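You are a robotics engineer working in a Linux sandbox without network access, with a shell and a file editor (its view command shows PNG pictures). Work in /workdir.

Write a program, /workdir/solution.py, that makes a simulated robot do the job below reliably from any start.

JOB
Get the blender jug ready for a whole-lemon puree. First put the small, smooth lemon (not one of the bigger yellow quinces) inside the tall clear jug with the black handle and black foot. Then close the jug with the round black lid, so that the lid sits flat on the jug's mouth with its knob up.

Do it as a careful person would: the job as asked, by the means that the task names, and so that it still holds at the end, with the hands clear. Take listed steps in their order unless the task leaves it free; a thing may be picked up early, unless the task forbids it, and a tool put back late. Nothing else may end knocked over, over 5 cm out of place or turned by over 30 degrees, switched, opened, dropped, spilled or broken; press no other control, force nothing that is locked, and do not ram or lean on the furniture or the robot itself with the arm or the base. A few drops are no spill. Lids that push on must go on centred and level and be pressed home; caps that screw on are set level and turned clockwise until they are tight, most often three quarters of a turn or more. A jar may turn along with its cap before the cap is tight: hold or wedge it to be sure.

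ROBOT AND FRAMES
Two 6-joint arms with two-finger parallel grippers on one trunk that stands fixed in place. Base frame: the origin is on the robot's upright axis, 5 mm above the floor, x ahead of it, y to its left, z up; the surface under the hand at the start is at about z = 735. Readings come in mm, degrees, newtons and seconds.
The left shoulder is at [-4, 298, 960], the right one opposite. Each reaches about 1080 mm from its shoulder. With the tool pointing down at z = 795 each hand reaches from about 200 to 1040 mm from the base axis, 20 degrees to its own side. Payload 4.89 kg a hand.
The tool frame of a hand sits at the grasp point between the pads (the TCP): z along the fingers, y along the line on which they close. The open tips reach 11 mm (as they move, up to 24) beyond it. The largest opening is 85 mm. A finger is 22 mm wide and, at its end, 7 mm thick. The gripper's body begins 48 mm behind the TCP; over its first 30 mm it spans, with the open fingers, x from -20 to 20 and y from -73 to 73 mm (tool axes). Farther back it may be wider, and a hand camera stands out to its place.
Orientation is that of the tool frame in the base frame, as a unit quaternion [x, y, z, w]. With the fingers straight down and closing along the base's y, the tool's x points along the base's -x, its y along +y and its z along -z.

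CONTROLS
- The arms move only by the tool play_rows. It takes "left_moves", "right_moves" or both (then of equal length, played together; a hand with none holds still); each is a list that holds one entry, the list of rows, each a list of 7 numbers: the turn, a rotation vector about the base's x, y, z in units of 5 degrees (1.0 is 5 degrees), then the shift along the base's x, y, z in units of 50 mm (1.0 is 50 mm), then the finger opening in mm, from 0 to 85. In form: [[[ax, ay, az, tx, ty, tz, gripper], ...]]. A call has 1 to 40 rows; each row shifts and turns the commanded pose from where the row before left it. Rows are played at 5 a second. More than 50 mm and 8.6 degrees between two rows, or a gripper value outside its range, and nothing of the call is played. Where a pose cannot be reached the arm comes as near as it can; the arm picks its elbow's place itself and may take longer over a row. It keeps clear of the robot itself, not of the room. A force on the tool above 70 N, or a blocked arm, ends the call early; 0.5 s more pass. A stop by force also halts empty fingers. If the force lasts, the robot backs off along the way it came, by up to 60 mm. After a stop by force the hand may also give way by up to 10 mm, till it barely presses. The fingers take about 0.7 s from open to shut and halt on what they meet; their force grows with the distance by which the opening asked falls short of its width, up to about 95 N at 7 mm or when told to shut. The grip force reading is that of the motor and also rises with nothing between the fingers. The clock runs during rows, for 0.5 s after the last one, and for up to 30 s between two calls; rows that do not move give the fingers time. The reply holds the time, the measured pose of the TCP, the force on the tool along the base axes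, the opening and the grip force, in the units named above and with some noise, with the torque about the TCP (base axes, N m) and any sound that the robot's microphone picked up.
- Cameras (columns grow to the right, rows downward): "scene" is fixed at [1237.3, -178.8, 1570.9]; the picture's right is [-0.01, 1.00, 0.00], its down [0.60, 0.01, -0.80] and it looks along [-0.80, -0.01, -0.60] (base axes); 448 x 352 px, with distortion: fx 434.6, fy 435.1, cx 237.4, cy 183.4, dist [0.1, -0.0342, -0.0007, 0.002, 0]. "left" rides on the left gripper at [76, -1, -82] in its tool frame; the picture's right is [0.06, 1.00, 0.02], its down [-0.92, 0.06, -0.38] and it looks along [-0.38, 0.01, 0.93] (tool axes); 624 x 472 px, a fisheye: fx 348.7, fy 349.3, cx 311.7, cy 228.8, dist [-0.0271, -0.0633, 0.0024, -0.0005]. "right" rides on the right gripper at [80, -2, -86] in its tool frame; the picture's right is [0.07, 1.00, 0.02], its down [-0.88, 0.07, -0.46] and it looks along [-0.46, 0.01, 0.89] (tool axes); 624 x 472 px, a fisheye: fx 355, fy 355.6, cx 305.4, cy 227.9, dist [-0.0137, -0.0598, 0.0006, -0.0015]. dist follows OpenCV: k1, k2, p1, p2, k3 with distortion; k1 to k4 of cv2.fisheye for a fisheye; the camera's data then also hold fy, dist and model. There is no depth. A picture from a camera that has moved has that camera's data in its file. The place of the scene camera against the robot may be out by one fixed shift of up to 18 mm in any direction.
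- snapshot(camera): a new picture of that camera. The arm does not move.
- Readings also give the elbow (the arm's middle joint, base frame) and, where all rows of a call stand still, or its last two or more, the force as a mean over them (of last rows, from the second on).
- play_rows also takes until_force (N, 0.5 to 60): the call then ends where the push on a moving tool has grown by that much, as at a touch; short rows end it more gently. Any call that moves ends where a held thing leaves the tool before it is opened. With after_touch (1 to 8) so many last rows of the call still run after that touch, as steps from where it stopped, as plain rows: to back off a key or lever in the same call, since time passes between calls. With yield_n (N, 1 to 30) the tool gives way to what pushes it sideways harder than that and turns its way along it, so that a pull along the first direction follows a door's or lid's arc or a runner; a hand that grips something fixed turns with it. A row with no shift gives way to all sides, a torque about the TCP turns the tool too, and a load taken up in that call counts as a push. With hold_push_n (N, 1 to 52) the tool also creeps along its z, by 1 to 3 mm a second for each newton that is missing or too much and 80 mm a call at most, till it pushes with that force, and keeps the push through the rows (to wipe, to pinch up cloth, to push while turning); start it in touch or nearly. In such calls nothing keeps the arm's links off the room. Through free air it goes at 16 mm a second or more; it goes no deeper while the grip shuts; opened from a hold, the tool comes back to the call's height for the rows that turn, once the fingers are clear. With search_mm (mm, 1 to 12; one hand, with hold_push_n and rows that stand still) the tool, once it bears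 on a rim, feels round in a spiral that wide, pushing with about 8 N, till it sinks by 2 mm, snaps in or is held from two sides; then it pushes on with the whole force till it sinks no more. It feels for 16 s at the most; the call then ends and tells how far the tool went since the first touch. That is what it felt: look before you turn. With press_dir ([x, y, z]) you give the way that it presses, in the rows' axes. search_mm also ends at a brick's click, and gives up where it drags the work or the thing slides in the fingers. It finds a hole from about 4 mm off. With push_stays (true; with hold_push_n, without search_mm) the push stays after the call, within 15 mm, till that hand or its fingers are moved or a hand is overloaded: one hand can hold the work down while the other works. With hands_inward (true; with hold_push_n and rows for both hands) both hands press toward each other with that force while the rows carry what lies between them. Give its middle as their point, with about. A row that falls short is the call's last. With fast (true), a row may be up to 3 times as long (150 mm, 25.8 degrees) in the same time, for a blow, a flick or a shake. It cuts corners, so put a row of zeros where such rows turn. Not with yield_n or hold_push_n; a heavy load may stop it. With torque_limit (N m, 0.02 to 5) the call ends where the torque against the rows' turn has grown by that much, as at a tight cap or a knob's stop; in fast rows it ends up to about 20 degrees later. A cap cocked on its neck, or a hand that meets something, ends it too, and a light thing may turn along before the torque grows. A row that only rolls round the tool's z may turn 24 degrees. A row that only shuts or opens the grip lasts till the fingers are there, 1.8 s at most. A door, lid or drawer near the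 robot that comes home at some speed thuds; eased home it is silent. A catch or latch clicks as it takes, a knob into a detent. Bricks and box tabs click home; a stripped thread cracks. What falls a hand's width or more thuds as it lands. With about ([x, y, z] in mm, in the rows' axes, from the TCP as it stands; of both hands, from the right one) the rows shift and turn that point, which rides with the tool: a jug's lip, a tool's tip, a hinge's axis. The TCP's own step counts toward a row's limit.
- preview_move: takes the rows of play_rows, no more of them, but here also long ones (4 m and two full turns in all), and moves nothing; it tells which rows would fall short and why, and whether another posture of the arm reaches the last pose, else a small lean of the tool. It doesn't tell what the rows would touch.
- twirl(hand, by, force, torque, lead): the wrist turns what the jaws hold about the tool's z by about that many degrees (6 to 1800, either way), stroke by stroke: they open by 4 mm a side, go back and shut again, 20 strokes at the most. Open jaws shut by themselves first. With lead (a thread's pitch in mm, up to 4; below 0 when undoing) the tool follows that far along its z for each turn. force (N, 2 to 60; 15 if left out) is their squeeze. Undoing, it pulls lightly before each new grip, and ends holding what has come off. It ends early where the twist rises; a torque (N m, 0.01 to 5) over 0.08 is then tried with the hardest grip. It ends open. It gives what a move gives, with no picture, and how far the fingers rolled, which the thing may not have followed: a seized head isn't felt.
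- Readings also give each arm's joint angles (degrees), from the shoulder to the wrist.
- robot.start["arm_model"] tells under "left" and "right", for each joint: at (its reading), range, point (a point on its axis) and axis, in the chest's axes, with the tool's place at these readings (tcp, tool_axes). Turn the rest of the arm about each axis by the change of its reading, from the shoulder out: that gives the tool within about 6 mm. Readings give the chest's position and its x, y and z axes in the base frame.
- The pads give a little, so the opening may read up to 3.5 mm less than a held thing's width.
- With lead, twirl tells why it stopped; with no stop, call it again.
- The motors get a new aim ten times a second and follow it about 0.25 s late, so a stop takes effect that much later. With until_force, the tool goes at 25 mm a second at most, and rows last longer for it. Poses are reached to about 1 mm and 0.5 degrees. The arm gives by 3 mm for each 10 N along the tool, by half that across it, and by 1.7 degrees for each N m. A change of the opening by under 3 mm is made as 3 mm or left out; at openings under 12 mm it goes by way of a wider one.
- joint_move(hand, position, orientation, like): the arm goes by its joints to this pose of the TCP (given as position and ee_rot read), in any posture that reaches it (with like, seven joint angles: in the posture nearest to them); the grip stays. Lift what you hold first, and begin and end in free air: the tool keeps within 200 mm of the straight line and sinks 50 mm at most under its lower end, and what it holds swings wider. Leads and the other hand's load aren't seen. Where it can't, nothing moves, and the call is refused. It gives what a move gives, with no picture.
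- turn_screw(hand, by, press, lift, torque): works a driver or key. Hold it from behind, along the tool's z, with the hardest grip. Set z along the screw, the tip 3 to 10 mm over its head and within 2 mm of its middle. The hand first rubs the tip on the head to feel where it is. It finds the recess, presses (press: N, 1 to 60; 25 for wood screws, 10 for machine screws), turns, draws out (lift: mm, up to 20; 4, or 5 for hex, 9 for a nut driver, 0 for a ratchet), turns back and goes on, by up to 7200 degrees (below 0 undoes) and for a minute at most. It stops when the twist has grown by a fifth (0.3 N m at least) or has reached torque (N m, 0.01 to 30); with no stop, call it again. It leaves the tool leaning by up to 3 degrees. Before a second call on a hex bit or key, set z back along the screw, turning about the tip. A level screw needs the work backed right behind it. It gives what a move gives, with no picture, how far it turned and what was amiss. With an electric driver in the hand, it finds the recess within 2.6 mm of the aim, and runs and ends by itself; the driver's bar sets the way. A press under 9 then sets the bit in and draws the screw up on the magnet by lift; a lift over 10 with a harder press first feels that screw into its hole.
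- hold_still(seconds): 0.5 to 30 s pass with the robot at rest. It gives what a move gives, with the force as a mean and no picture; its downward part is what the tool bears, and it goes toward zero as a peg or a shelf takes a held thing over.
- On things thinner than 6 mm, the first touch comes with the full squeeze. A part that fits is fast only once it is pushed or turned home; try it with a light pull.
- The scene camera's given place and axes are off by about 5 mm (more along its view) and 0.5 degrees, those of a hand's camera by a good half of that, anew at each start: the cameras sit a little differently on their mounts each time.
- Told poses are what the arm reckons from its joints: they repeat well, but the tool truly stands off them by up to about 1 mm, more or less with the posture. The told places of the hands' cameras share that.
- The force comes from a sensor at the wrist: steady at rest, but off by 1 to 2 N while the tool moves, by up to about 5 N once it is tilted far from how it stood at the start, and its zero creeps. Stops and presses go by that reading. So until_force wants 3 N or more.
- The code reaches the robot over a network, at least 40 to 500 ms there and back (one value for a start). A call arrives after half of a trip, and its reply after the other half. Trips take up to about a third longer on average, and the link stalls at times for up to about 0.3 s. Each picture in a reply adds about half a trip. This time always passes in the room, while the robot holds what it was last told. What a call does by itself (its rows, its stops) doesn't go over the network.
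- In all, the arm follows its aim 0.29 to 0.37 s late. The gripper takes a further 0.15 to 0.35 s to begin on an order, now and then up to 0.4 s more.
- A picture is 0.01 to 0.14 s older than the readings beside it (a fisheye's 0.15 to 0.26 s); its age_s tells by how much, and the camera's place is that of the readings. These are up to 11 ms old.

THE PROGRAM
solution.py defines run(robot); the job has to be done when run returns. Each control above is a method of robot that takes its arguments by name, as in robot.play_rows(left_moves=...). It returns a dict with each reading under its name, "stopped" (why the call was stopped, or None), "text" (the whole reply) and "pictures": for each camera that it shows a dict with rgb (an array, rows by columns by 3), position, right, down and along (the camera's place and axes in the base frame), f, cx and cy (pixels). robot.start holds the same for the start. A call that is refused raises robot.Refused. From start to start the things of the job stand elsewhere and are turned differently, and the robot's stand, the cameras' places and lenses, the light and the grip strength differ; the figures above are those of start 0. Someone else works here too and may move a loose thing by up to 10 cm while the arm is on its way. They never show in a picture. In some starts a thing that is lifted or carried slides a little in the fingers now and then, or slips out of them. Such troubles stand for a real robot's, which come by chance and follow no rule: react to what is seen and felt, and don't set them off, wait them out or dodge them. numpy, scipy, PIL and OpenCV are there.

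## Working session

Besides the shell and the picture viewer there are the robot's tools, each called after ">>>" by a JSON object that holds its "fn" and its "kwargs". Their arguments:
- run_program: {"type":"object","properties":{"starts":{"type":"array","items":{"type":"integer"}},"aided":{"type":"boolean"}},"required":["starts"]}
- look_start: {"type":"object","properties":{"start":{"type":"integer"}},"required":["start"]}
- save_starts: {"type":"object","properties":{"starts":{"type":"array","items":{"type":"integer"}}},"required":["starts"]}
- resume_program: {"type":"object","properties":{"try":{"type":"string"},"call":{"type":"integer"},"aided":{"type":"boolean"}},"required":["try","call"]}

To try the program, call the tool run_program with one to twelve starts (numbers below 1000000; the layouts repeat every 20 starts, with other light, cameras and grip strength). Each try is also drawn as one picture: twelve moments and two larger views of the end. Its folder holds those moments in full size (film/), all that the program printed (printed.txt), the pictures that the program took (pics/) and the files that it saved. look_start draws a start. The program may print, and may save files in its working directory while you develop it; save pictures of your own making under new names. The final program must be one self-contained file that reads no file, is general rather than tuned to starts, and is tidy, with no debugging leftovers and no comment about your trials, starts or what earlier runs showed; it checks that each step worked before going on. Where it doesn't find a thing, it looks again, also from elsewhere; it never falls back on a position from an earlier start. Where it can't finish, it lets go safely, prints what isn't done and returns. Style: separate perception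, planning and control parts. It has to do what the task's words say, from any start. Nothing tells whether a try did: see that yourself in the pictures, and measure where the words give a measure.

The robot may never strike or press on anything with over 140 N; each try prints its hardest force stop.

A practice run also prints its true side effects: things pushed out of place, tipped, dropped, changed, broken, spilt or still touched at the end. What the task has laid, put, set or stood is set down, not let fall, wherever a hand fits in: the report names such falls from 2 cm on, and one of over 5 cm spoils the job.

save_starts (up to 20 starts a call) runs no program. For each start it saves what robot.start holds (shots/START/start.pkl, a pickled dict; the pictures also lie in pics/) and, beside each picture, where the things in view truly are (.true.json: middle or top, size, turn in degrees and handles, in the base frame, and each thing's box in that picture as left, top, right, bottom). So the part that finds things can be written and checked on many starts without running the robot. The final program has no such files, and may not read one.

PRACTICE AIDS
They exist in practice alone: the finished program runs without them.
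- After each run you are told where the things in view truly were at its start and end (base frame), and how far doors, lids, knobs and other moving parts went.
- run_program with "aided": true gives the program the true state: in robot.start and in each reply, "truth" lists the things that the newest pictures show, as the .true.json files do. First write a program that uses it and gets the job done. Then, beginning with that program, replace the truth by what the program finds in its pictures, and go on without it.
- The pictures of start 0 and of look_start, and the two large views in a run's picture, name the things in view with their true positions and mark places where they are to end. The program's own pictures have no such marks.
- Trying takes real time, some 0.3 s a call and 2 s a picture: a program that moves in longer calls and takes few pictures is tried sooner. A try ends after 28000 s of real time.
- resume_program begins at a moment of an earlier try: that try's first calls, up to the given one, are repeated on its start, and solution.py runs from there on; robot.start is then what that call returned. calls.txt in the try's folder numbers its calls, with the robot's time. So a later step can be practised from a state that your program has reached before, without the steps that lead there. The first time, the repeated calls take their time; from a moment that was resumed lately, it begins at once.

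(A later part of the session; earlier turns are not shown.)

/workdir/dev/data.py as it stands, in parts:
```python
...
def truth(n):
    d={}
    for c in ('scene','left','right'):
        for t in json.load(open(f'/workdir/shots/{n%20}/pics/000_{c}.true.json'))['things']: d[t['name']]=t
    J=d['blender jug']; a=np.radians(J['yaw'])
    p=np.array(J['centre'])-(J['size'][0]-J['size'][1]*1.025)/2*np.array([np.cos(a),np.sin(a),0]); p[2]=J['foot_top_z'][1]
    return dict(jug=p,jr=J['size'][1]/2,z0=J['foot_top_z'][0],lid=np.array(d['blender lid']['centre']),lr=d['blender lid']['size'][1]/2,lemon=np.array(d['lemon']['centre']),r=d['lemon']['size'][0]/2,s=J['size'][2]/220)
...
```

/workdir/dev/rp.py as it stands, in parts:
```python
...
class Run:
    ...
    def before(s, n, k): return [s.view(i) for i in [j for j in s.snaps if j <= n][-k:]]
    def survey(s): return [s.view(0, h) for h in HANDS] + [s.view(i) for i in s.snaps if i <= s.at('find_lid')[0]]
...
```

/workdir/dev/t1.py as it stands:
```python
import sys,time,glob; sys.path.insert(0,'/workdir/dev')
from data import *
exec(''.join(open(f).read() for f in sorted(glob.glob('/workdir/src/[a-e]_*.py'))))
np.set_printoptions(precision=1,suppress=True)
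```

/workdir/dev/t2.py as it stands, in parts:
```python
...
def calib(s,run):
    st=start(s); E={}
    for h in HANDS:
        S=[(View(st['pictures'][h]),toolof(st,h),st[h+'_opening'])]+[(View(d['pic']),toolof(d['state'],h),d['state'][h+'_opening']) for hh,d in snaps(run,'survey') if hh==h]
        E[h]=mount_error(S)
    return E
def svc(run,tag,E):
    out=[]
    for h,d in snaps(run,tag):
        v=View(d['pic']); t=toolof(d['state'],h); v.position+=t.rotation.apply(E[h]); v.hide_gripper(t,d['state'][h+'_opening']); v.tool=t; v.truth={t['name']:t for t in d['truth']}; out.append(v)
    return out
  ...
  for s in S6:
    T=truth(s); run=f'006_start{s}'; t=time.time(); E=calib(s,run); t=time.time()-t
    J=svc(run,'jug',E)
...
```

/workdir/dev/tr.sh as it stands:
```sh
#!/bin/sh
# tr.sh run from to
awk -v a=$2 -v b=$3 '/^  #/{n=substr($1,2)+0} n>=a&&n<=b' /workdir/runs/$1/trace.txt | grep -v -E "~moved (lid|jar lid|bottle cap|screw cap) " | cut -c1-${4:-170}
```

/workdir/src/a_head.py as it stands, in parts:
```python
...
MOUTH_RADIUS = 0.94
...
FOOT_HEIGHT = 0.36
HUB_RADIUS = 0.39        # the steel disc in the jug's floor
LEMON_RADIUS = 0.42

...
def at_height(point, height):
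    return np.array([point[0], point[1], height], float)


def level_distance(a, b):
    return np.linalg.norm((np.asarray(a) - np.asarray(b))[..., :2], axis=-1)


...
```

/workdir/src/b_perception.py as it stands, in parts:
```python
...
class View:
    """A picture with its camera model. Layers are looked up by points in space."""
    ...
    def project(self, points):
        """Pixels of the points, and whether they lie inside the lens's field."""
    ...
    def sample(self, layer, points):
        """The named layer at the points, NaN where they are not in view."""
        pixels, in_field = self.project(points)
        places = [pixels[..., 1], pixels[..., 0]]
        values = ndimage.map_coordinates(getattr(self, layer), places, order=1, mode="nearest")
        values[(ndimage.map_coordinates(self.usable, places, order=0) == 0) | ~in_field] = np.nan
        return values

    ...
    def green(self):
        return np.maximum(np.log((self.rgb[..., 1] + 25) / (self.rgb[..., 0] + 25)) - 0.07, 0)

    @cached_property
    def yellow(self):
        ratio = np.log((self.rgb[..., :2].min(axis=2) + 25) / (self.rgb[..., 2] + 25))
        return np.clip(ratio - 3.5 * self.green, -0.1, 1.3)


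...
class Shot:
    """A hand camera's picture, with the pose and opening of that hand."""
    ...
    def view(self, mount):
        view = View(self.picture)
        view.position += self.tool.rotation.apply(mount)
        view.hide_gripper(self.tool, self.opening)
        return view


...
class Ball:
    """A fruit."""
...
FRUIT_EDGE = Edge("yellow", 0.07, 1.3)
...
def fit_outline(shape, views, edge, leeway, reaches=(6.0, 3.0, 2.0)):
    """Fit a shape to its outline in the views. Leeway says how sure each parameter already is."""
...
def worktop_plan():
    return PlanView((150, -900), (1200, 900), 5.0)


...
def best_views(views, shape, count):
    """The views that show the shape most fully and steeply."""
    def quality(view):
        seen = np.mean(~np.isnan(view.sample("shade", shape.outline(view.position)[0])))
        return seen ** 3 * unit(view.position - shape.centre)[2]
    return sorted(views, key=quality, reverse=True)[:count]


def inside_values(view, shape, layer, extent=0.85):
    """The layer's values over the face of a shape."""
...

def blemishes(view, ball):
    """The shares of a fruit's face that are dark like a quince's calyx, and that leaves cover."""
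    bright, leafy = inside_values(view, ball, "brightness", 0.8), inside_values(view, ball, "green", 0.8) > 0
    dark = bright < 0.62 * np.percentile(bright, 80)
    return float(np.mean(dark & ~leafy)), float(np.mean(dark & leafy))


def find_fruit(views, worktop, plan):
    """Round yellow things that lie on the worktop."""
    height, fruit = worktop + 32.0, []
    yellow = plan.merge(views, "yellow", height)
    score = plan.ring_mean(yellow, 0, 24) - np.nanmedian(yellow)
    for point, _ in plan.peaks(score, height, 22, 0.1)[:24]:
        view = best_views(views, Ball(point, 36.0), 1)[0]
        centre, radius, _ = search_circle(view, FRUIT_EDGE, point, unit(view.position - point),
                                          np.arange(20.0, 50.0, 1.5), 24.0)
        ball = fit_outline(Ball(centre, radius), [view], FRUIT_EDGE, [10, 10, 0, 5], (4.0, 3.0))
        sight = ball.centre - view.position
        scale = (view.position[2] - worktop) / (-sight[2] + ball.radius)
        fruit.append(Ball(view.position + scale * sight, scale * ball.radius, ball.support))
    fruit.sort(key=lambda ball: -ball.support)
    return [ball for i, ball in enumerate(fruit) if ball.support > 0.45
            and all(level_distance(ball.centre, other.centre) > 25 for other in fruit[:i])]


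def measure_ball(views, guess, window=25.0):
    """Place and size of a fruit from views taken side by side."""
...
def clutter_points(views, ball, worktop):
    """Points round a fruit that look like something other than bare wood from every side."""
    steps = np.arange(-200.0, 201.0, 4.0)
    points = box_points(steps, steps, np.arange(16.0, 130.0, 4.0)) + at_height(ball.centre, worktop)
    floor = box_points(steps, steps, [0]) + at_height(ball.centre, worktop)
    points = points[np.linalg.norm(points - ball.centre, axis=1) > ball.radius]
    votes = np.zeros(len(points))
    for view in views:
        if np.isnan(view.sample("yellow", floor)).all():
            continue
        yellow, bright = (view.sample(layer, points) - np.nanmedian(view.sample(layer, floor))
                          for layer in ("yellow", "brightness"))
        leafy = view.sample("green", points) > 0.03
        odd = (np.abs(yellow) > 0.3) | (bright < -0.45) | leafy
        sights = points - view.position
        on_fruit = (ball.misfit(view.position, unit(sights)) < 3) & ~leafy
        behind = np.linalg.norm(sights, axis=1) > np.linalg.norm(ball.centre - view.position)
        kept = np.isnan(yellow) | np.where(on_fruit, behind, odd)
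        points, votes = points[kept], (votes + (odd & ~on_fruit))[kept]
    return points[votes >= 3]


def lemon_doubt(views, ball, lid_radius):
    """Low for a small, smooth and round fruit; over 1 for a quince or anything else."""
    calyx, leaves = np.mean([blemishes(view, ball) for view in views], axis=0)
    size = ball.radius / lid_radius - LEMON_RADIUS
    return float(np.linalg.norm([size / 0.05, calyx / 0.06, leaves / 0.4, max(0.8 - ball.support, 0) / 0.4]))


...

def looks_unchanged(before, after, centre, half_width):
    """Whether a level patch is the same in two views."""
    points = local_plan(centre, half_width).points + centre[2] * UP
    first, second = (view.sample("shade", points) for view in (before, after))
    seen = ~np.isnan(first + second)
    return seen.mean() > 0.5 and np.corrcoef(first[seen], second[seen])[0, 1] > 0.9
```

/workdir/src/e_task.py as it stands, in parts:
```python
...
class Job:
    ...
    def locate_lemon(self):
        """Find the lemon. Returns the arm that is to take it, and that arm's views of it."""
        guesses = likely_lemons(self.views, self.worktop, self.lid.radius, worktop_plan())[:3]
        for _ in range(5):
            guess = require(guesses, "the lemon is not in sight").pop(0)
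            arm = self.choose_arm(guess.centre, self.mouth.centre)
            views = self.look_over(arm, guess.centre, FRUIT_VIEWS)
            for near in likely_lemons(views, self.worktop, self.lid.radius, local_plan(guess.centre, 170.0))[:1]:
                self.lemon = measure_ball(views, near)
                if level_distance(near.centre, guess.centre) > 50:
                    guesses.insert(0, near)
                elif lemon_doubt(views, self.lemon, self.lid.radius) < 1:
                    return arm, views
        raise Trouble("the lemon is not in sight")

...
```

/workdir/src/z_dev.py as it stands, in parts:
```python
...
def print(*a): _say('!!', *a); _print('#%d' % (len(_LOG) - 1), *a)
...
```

>>> {"fn": "run_program", "kwargs": {"starts": [21,23], "aided": true}}

```text
start 21: the program ran to its end; ended at 238 s after 121 calls; force stops 0; side effects: none; picture: runs/013_start21/film.png
truly, at the start (base frame, mm): lemon middle [983.0, -331.0, 759.0], turned -93.0 degrees; blender jug middle [904.0, 205.0, 834.0], turned 178.0 degrees; blender lid middle [668.0, 297.0, 748.0], turned 174.0 degrees; jar lid middle [672.0, 41.0, 845.0], turned -157.0 degrees; red rose middle [651.0, -208.0, 803.0], turned -93.0 degrees; pink rose middle [672.0, -172.0, 801.0], turned -93.0 degrees; evening primrose flower middle [700.0, -208.0, 798.0], turned -91.0 degrees; pink yarrow sprig middle [649.0, -255.0, 766.0], turned -93.0 degrees; open primrose flower middle [657.0, -354.0, 818.0], turned -93.0 degrees; short yarrow sprig middle [665.0, -197.0, 764.0], turned -93.0 degrees; white yarrow sprig middle [668.0, -273.0, 775.0], turned -91.0 degrees; mixing beaker middle [653.0, -349.0, 817.0], turned -155.0 degrees; mint sprig middle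 [737.0, -204.0, 768.0], turned -95.0 degrees; soap dispenser pump middle [704.0, 492.0, 882.0], slid to -0.0 (shut 0.0, open 13.0); patterned bowl middle [697.0, -234.0, 755.0], turned -93.0 degrees; marigold sprig middle [693.0, -271.0, 772.0], turned -92.0 degrees
truly, at the end (base frame, mm): lemon middle [939.0, 180.0, 787.0], turned 116.0 degrees; blender jug middle [904.0, 205.0, 834.0], turned 178.0 degrees; blender lid middle [930.0, 204.0, 949.0], turned 172.0 degrees; soap dispenser pump middle [704.0, 492.0, 882.0], slid to -0.0 (shut 0.0, open 13.0); mixing beaker middle [653.0, -349.0, 817.0], turned -155.0 degrees; wooden spoon middle [675.0, -690.0, 890.0], turned 25.0 degrees
truly, parts that move: soap dispenser pump slides from 0 (shut) to 13 (open) mm: -0 at the start, -0 to -0 on the way, -0 at the end; lid safety pin slides from 0 (shut) to 5 (open) mm: -0 at the start, -0 to 3.9 on the way, 3.9 at the end; spray button slides from 0 (shut) to 5 (open) mm: -0 at the start, -0 to -0 on the way, -0 at the end
#65 Trouble: the lid has moved.
#121 Done: the lemon is in the jug and the lid sits flat on its mouth.
cpu 22

start 23: the program ran to its end; ended at 211 s after 107 calls; force stops 0; side effects: honey jar was pushed out of place; picture: runs/013_start23/film.png
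truly, at the start (base frame, mm): lemon middle [681.0, -338.0, 741.0], turned -93.0 degrees; blender jug middle [479.0, 75.0, 809.0], turned -93.0 degrees; blender lid middle [491.0, 273.0, 732.0], turned -165.0 degrees; mallow flower middle [453.0, -217.0, 766.0], turned -92.0 degrees; pink rose middle [401.0, -198.0, 781.0], turned -93.0 degrees; evening primrose flower middle [426.0, -231.0, 777.0], turned -91.0 degrees; red rose middle [383.0, -231.0, 783.0], turned -93.0 degrees; oval grater middle [545.0, -194.0, 734.0], turned -105.0 degrees; mint sprig middle [459.0, -225.0, 751.0], turned -93.0 degrees; thyme sprig middle [475.0, -256.0, 746.0], turned -92.0 degrees; crumpled tissue middle [644.0, -214.0, 742.0]; lemon balm sprig middle [453.0, -259.0, 755.0], turned -92.0 degrees; short yarrow sprig middle [395.0, -220.0, 747.0], turned -93.0 degrees; clover sprig middle [397.0, -236.0, 741.0], turned -93.0 degrees; chopping board middle [586.0, -161.0, 719.0], turned -86.0 degrees; rosemary sprig middle [442.0, -283.0, 748.0], turned -92.0 degrees
truly, at the end (base frame, mm): lemon middle [681.0, -338.0, 741.0], turned -93.0 degrees; blender jug middle [481.0, 75.0, 809.0], turned -91.0 degrees; blender lid middle [483.0, 98.0, 912.0], turned -172.0 degrees; wooden spoon middle [408.0, -662.0, 869.0], turned 26.0 degrees; open primrose flower middle [389.0, -361.0, 794.0], turned -93.0 degrees; wide cooking pot middle [435.0, -639.0, 819.0], turned -93.0 degrees; mixing beaker middle [385.0, -357.0, 793.0], turned -155.0 degrees; peppermint sprig middle [379.0, -353.0, 783.0], turned -93.0 degrees; mortar middle [465.0, 514.0, 760.0], turned -83.0 degrees; jar lid middle [420.0, 633.0, 759.0], turned -113.0 degrees; screw cap middle [648.0, 516.0, 828.0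], turned -70.0 degrees; spray button middle [599.0, -608.0, 804.0], slid to -0.0 (shut 0.0, open 5.0); salve jar middle [420.0, 633.0, 737.0], turned -113.0 degrees; red rose middle [383.0, -231.0, 783.0], turned -93.0 degrees; white yarrow sprig middle [398.0, -289.0, 756.0], turned -90.0 degrees; marigold sprig middle [421.0, -287.0, 753.0], turned -91.0 degrees
truly, parts that move: spray button slides from 0 (shut) to 5 (open) mm: -0 at the start, -0 to -0 on the way, -0 at the end; lid safety pin slides from 0 (shut) to 5 (open) mm: -0 at the start, -0 to -0 on the way, -0 at the end
#107 Done: the lemon is in the jug and the lid sits flat on its mouth.
cpu 16
```

```bash
cd /workdir && grep -E -n "^(likely|measure_ball|lemon_doubt|plan_lemon|holds|!!|find_)|~moved" runs/013_start23/trace.txt | cut -c1-260 | head -40; dev/tr.sh 013_start23 12 45 | grep snap | tr '\n' ' '
```

```text
11:find_lid <[490.9 272.  724.6] r69.9 s0.86 t0.0 err lid [-0.1 -1.  -7.4]>
12:find_jug_feet [[[480.  95. 733.], 0.25], [[ 775. -660.  733.], 0.06], [[705. 315. 733.], 0.06]]
21:holds_lemon False
22:likely_lemons [<[ 739.4 -708.   735.6] r27.7 s0.54>, <[ 681.5 -344.8  737. ] r29.1 s0.57 err mon [ 0.5 -6.8 -4. ]>, <[838.9 799.4 741.7] r33.9 s0.86>, <[ 512.7 -300.6  731.7] r23.8 s0.47>]
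30:likely_lemons [<[ 682.  -534.1  741.8] r33.9 s0.72>]
31:measure_ball <[ 686.1 -528.   764.8] r21.3 s0.39>
38:likely_lemons [<[ 680.6 -542.5  744.7] r36.8 s1.00>, <[ 727.9 -392.3  740.9] r33.1 s0.82 err mon [ 46.9 -54.3  -0.1]>, <[ 636.  -425.4  745.4] r37.5 s1.00 err mon [-45.  -87.4   4.4]>]
39:measure_ball <[ 677.9 -539.6  789.6] r26.4 s0.45>
40:lemon_doubt 1.21
47:likely_lemons [<[ 678.8 -339.9  735.7] r27.8 s0.88 err mon [-2.2 -1.9 -5.3]>, <[ 555.3 -296.8  730.9] r23.1 s0.53 err mon [-125.7   41.2  -10.1]>, <[ 728.4 -393.   741.1] r33.2 s0.88 err mon [ 47.4 -55.    0.1]>, <[ 636.6 -425.7  745.5] r37.6 s1.00 err mon 
48:measure_ball <[ 679.1 -340.2  741.5] r27.4 s0.78 err mon [-1.9 -2.2  0.5]>
49:lemon_doubt 1.18
57:likely_lemons [<[759.3 911.1 739.5] r31.6 s0.80>, <[836.2 801.5 740.8] r33.0 s1.00>, <[789.5 721.9 743.5] r35.6 s1.00>]
58:measure_ball <[760.4 891.8 795.4] r28.1 s0.73>
65:likely_lemons [<[769.8 894.2 738.3] r30.4 s0.79>, <[835.6 800.4 741.1] r33.2 s1.00>, <[788.7 721.8 743.6] r35.7 s1.00>]
66:measure_ball <[759.8 889.9 800.5] r27.1 s0.81>
67:lemon_doubt 0.66
68:plan_lemon_grasp <[759.8 889.9 809.5] cam -144 from -144 lean 0>
78:     ~moved lid [ 0.  0. 29.] 0
79:     ~moved honey jar [ 0.  0. 29.] 0
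83:     ~moved honey jar [ 3.  0. 72.] 0
85:     ~moved honey jar [-274. -771.  153.] 1
87:     ~moved lid [ -8. -22. -47.] 0
88:     ~moved honey jar [ -8. -23. -47.] 0
94:     ~moved lid [  3.  -3. -60.] 0
95:     ~moved honey jar [  3.  -2. -60.] 0
102:     ~moved honey jar [  2.   0. -80.] 0
104:     ~moved lid [ 16. -11. -39.] 10
105:     ~moved honey jar [ 10.  -7. -39.] 10
112:find_jug_feet [[[480.  95. 733.], 0.25], [[ 775. -660.  733.], 0.06], [[705. 315. 733.], 0.06]]
120:holds_lemon True
129:find_jug_feet [[[480.   95.  732.7], 0.25], [[ 775.  -665.   732.7], 0.06], [[705.  315.  732.7], 0.06]]
137:holds_lemon True
176:!! Done: the lemon is in the jug and the lid sits flat on its mouth.
  #13 snap left   #16 snap right   #18 snap right   #20 snap right   #22 snap right   #24 snap right   #26 snap right   #28 snap right   #30 snap right   #32 snap right   #35 snap left   #37 snap left   #39 snap left   #41 snap left   #43 snap left   #45 snap left 
```

```bash
cd /workdir && cat > /tmp/q.py <<'E'
import sys; sys.path.insert(0,'/workdir/dev')
from rp import *
r=Run('013_start23'); rows=[]
for n,b in ((32,Ball(np.array([679.1,-340.2,741.5]),27.4,.78)),(45,Ball(np.array([759.8,889.9,800.5]),27.1,.81)),(26,Ball(np.array([677.9,-539.6,789.6]),26.4,.45))):
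    V=r.before(n,3); print([np.array(blemishes(v,b))*100 for v in V]); ims=[]
    for v in V+best_views(r.survey(),b,2):
        x,y=v.project(b.centre)[0]; ims.append(cv2.resize(cv2.getRectSubPix(v.rgb[...,::-1].astype(np.uint8),(100,100),(x,y)),(240,240),interpolation=cv2.INTER_CUBIC))
    rows.append(np.hstack(ims))
cv2.imwrite('/workdir/v/a.jpg',np.vstack(rows))
E
rm -f v/a.jpg; python3 /tmp/q.py
```

```text
[array([4. , 0.8]), array([11.5,  3.4]), array([3., 0.])]
[array([0., 0.]), array([0., 0.]), array([0., 0.])]
[array([0., 0.]), array([0., 0.]), array([0., 0.])]
```

View /workdir/v/a.jpg

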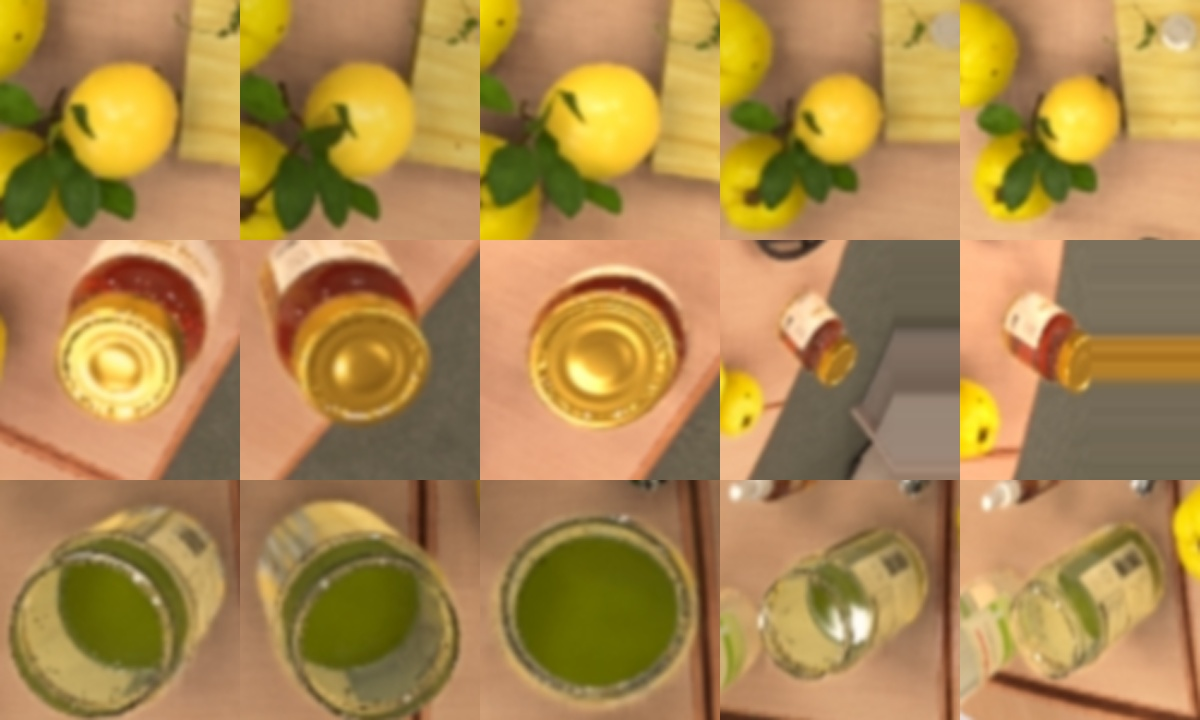

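```bash
cd /workdir
python3 - <<'E'
p='src/b_perception.py'; s=open(p).read()
s=s.replace('''        return np.maximum(np.log((self.rgb[..., 1] + 25) / (self.rgb[..., 0] + 25)) - 0.07, 0)
''','''        return np.log((self.rgb[..., 1] + 25) / (self.rgb[..., 0] + 25))
''').replace("np.clip(ratio - 3.5 * self.green, -0.1, 1.3)","np.clip(ratio - 3.5 * np.maximum(self.green - 0.07, 0), -0.1, 1.3)")
a=s.index('def blemishes'); b=s.index('def find_fruit')
s=s[:a]+s[b:]
s=s.replace('''        view = best_views(views, Ball(point, 36.0), 1)[0]
''','''        view, *others = best_views(views, Ball(point, 36.0), 3)
''').replace('''        fruit.append(Ball(view.position + scale * sight, scale * ball.radius, ball.support))
''','''        if ball.support > 0.4:
            resting = Ball(view.position + scale * sight, scale * ball.radius)
            fruit.append(fit_outline(resting, [view, *others], FRUIT_EDGE, [10, 10, 10, 3], (8.0, 5.0, 3.0)))
''').replace("if ball.support > 0.45\n            and all(level","if ball.support > 0.35\n            and all(level")
s=s.replace('''        leafy = view.sample("green", points) > 0.03
        odd = (np.abs(yellow) > 0.3) | (bright < -0.45) | leafy
''','''        dark = bright < -0.4
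        odd = (np.abs(yellow) > 0.3) | dark
''').replace("< 3) & ~leafy","< 3) & ~dark")
a=s.index('def lemon_doubt'); b=s.index('def looks_unchanged')
s=s[:a]+'''def skin(view, ball):
    """How bright and yellow a fruit's face is, and the shares of it that a dark calyx and leaves cover."""
    bright, yellow, green = (inside_values(view, ball, layer, 0.8) for layer in ("brightness", "yellow", "green"))
    lit = bright >= np.median(bright)
    dark, leafy = bright < 0.62 * np.median(bright[lit]), green > np.median(green[lit]) + 0.04
    return np.median(bright[lit]), np.median(yellow[lit]), np.mean(dark & ~leafy), np.mean(dark & leafy)


def lemon_doubt(views, ball, floor, lemon_radius):
    """Low for a small, smooth, yellow ball that rests on the floor; over 1 for anything else."""
    bright, yellow, calyx, leaves = np.median([skin(view, ball) for view in views], axis=0)
    gap = ball.centre[2] - ball.radius - floor
    doubts = [abs(ball.radius / lemon_radius - 1) / 0.135, (abs(gap - 6) - 10) / 20, (0.7 - ball.support) / 0.3,
              (0.75 - bright) / 0.25, (0.6 - yellow) / 0.3, min(calyx / 0.04, 0.6), leaves / 0.5]
    return float(np.linalg.norm(np.maximum(doubts, 0)))


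def likely_lemons(views, worktop, lemon_radius, plan):
    """The fruit on the plan, the most lemon-like first."""
    return sorted(find_fruit(views, worktop, plan),
                  key=lambda ball: lemon_doubt(best_views(views, ball, 1), ball, worktop, lemon_radius))


def holds_lemon(views, mouth, worktop):
    """Whether views into the jug's mouth show the lemon on its floor."""
    size = mouth.radius / MOUTH_RADIUS
    guess = Ball(at_height(mouth.centre, worktop + (FOOT_HEIGHT + LEMON_RADIUS) * size), LEMON_RADIUS * size)
    ball = measure_ball(views, guess, 35.0)
    return (ball.support > 0.45 and level_distance(ball.centre, mouth.centre) < mouth.radius - 25
            and abs(ball.centre[2] - guess.centre[2]) < 30 and abs(ball.radius / guess.radius - 1) < 0.2
            and all(inside_values(view, ball, "yellow").mean() > 0.4 for view in views))


'''+s[b:]
open(p,'w').write(s)
p='src/a_head.py'; s=open(p).read(); s=s.replace("LEMON_RADIUS = 0.42","LEMON_RADIUS = 0.405"); open(p,'w').write(s)
p='src/e_task.py'; s=open(p).read()
s=s.replace('''        guesses = likely_lemons(self.views, self.worktop, self.lid.radius, worktop_plan())[:3]
''','''        radius = LEMON_RADIUS * self.mouth.radius / MOUTH_RADIUS
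        guesses = likely_lemons(self.views, self.worktop, radius, worktop_plan())[:3]
''').replace("likely_lemons(views, self.worktop, self.lid.radius, local","likely_lemons(views, self.worktop, radius, local").replace("lemon_doubt(views, self.lemon, self.lid.radius)","lemon_doubt(views, self.lemon, self.worktop, radius)")
open(p,'w').write(s)
E
python3 - <<'E'
import re
p='/workdir/dev/t2.py'; s=open(p).read()
s=s.replace("S=[(View(st['pictures'][h]),","S=[Shot(st['pictures'][h],").replace("+[(View(d['pic']),","+[Shot(d['pic'],"); open(p,'w').write(s)
E
cat > dev/t4.py <<'E'
from t2 import *
from rp import Run
def rep(name,S,T,z0):
    R=LEMON_RADIUS*(T['jr']+1.3)/MOUTH_RADIUS; F=likely_lemons(S,z0,R,worktop_plan())
    def d(b): return lemon_doubt(best_views(S,b,1),b,z0,R)
    me=[b for b in F if level_distance(b.centre,T['lemon'])<20]
    print(name,' | '.join('%s%d,%d d%.2f'%('*' if any(b is m for m in me) else '',*b.centre[:2],d(b)) for b in F[:4]),' || ',['r%.2f gap%.0f s%.2f'%(b.radius/R,b.centre[2]-b.radius-z0,b.support)+' b%.2f y%.2f c%.2f l%.2f'%skin(best_views(S,b,1)[0],b) for b in me])
if len(sys.argv)==1:
    for s in S6:
        T=truth(s); run=f'006_start{s}'; rep(s,svc(run,'survey',calib(s,run)),T,T['z0']+np.random.uniform(-6,6))
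for run in sys.argv[1:] or '008_start20 008_start21 008_start22 013_start23 012_start25'.split():
    r=Run(run); rep(run,r.survey(),r.T,r.z0-4)
E
cd dev && python3 t4.py; cd ..; python3 dev/log.py v/a.jpg 4 008_start20:23,25,28,30
```

```text
1 1133,-683 d0.68 | *983,-328 d0.89 | 971,-541 d1.44 | 663,-364 d1.66  ||  ['r1.09 gap-1 s0.72 b0.99 y0.61 c0.02 l0.00']
2 915,802 d0.84 | *719,-492 d1.34 | 775,-551 d1.46 | 937,543 d1.60  ||  ['r1.13 gap-6 s0.72 b1.03 y0.33 c0.00 l0.02']
3 *676,-338 d0.55 | 836,803 d1.40 | 1151,-715 d1.41 | 726,-390 d1.45  ||  ['r1.00 gap4 s0.63 b1.02 y0.94 c0.02 l0.04']
4 *790,-368 d0.87 | 855,840 d0.91 | 847,-428 d1.43 | 1115,-527 d2.20  ||  ['r1.11 gap3 s0.61 b0.93 y0.65 c0.01 l0.02']
8 821,905 d0.74 | *795,-256 d0.87 | 848,-304 d1.22 | 760,-356 d2.34  ||  ['r1.09 gap2 s0.66 b0.98 y0.62 c0.02 l0.02']
11 *687,-436 d0.43 | 897,729 d1.04 | 737,-493 d1.25 | 857,886 d1.38  ||  ['r0.94 gap5 s0.67 b0.90 y1.28 c0.00 l0.00']
13 *797,-268 d0.97 | 850,-313 d1.24 | 795,869 d1.26 | 760,786 d1.93  ||  ['r1.11 gap2 s0.72 b1.00 y0.66 c0.02 l0.01']
15 *758,-460 d0.73 | 805,30 d1.15 | 942,781 d1.40 | 815,-530 d1.60  ||  ['r1.08 gap8 s0.57 b0.98 y0.71 c0.00 l0.02']
18 *760,-478 d0.96 | 950,788 d1.07 | 819,-550 d1.17 | 895,700 d1.61  ||  ['r1.13 gap4 s0.75 b1.03 y0.83 c0.01 l0.02']
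19 *718,-275 d0.88 | 688,868 d1.02 | 772,-320 d1.19 | 652,779 d1.68  ||  ['r1.11 gap-2 s0.67 b0.96 y0.81 c0.02 l0.02']
008_start20 *659,-487 d0.51 | 927,798 d1.34 | 715,-555 d1.47 | 568,352 d1.51  ||  ['r1.05 gap16 s0.65 b1.12 y0.54 c0.01 l0.02']
008_start21 *983,-331 d1.04 | 1127,-663 d1.17 | 1188,-499 d1.72 | 840,-179 d2.02  ||  ['r1.13 gap-1 s0.69 b0.99 y0.85 c0.02 l0.01']
008_start22 *728,-496 d0.78 | 920,808 d1.42 | 865,717 d2.00 | 674,-601 d2.48  ||  ['r1.10 gap-2 s0.69 b1.00 y0.86 c0.00 l0.02']
013_start23 *679,-343 d0.55 | 512,-301 d1.33 | 727,-393 d1.48 | 845,810 d1.76  ||  ['r1.03 gap9 s0.62 b1.20 y1.00 c0.02 l0.04']
012_start25 *780,-449 d0.72 | 930,850 d1.59 | 665,316 d1.78 | 866,741 d2.11  ||  ['r1.02 gap7 s0.54 b1.09 y0.73 c0.02 l0.03']
```

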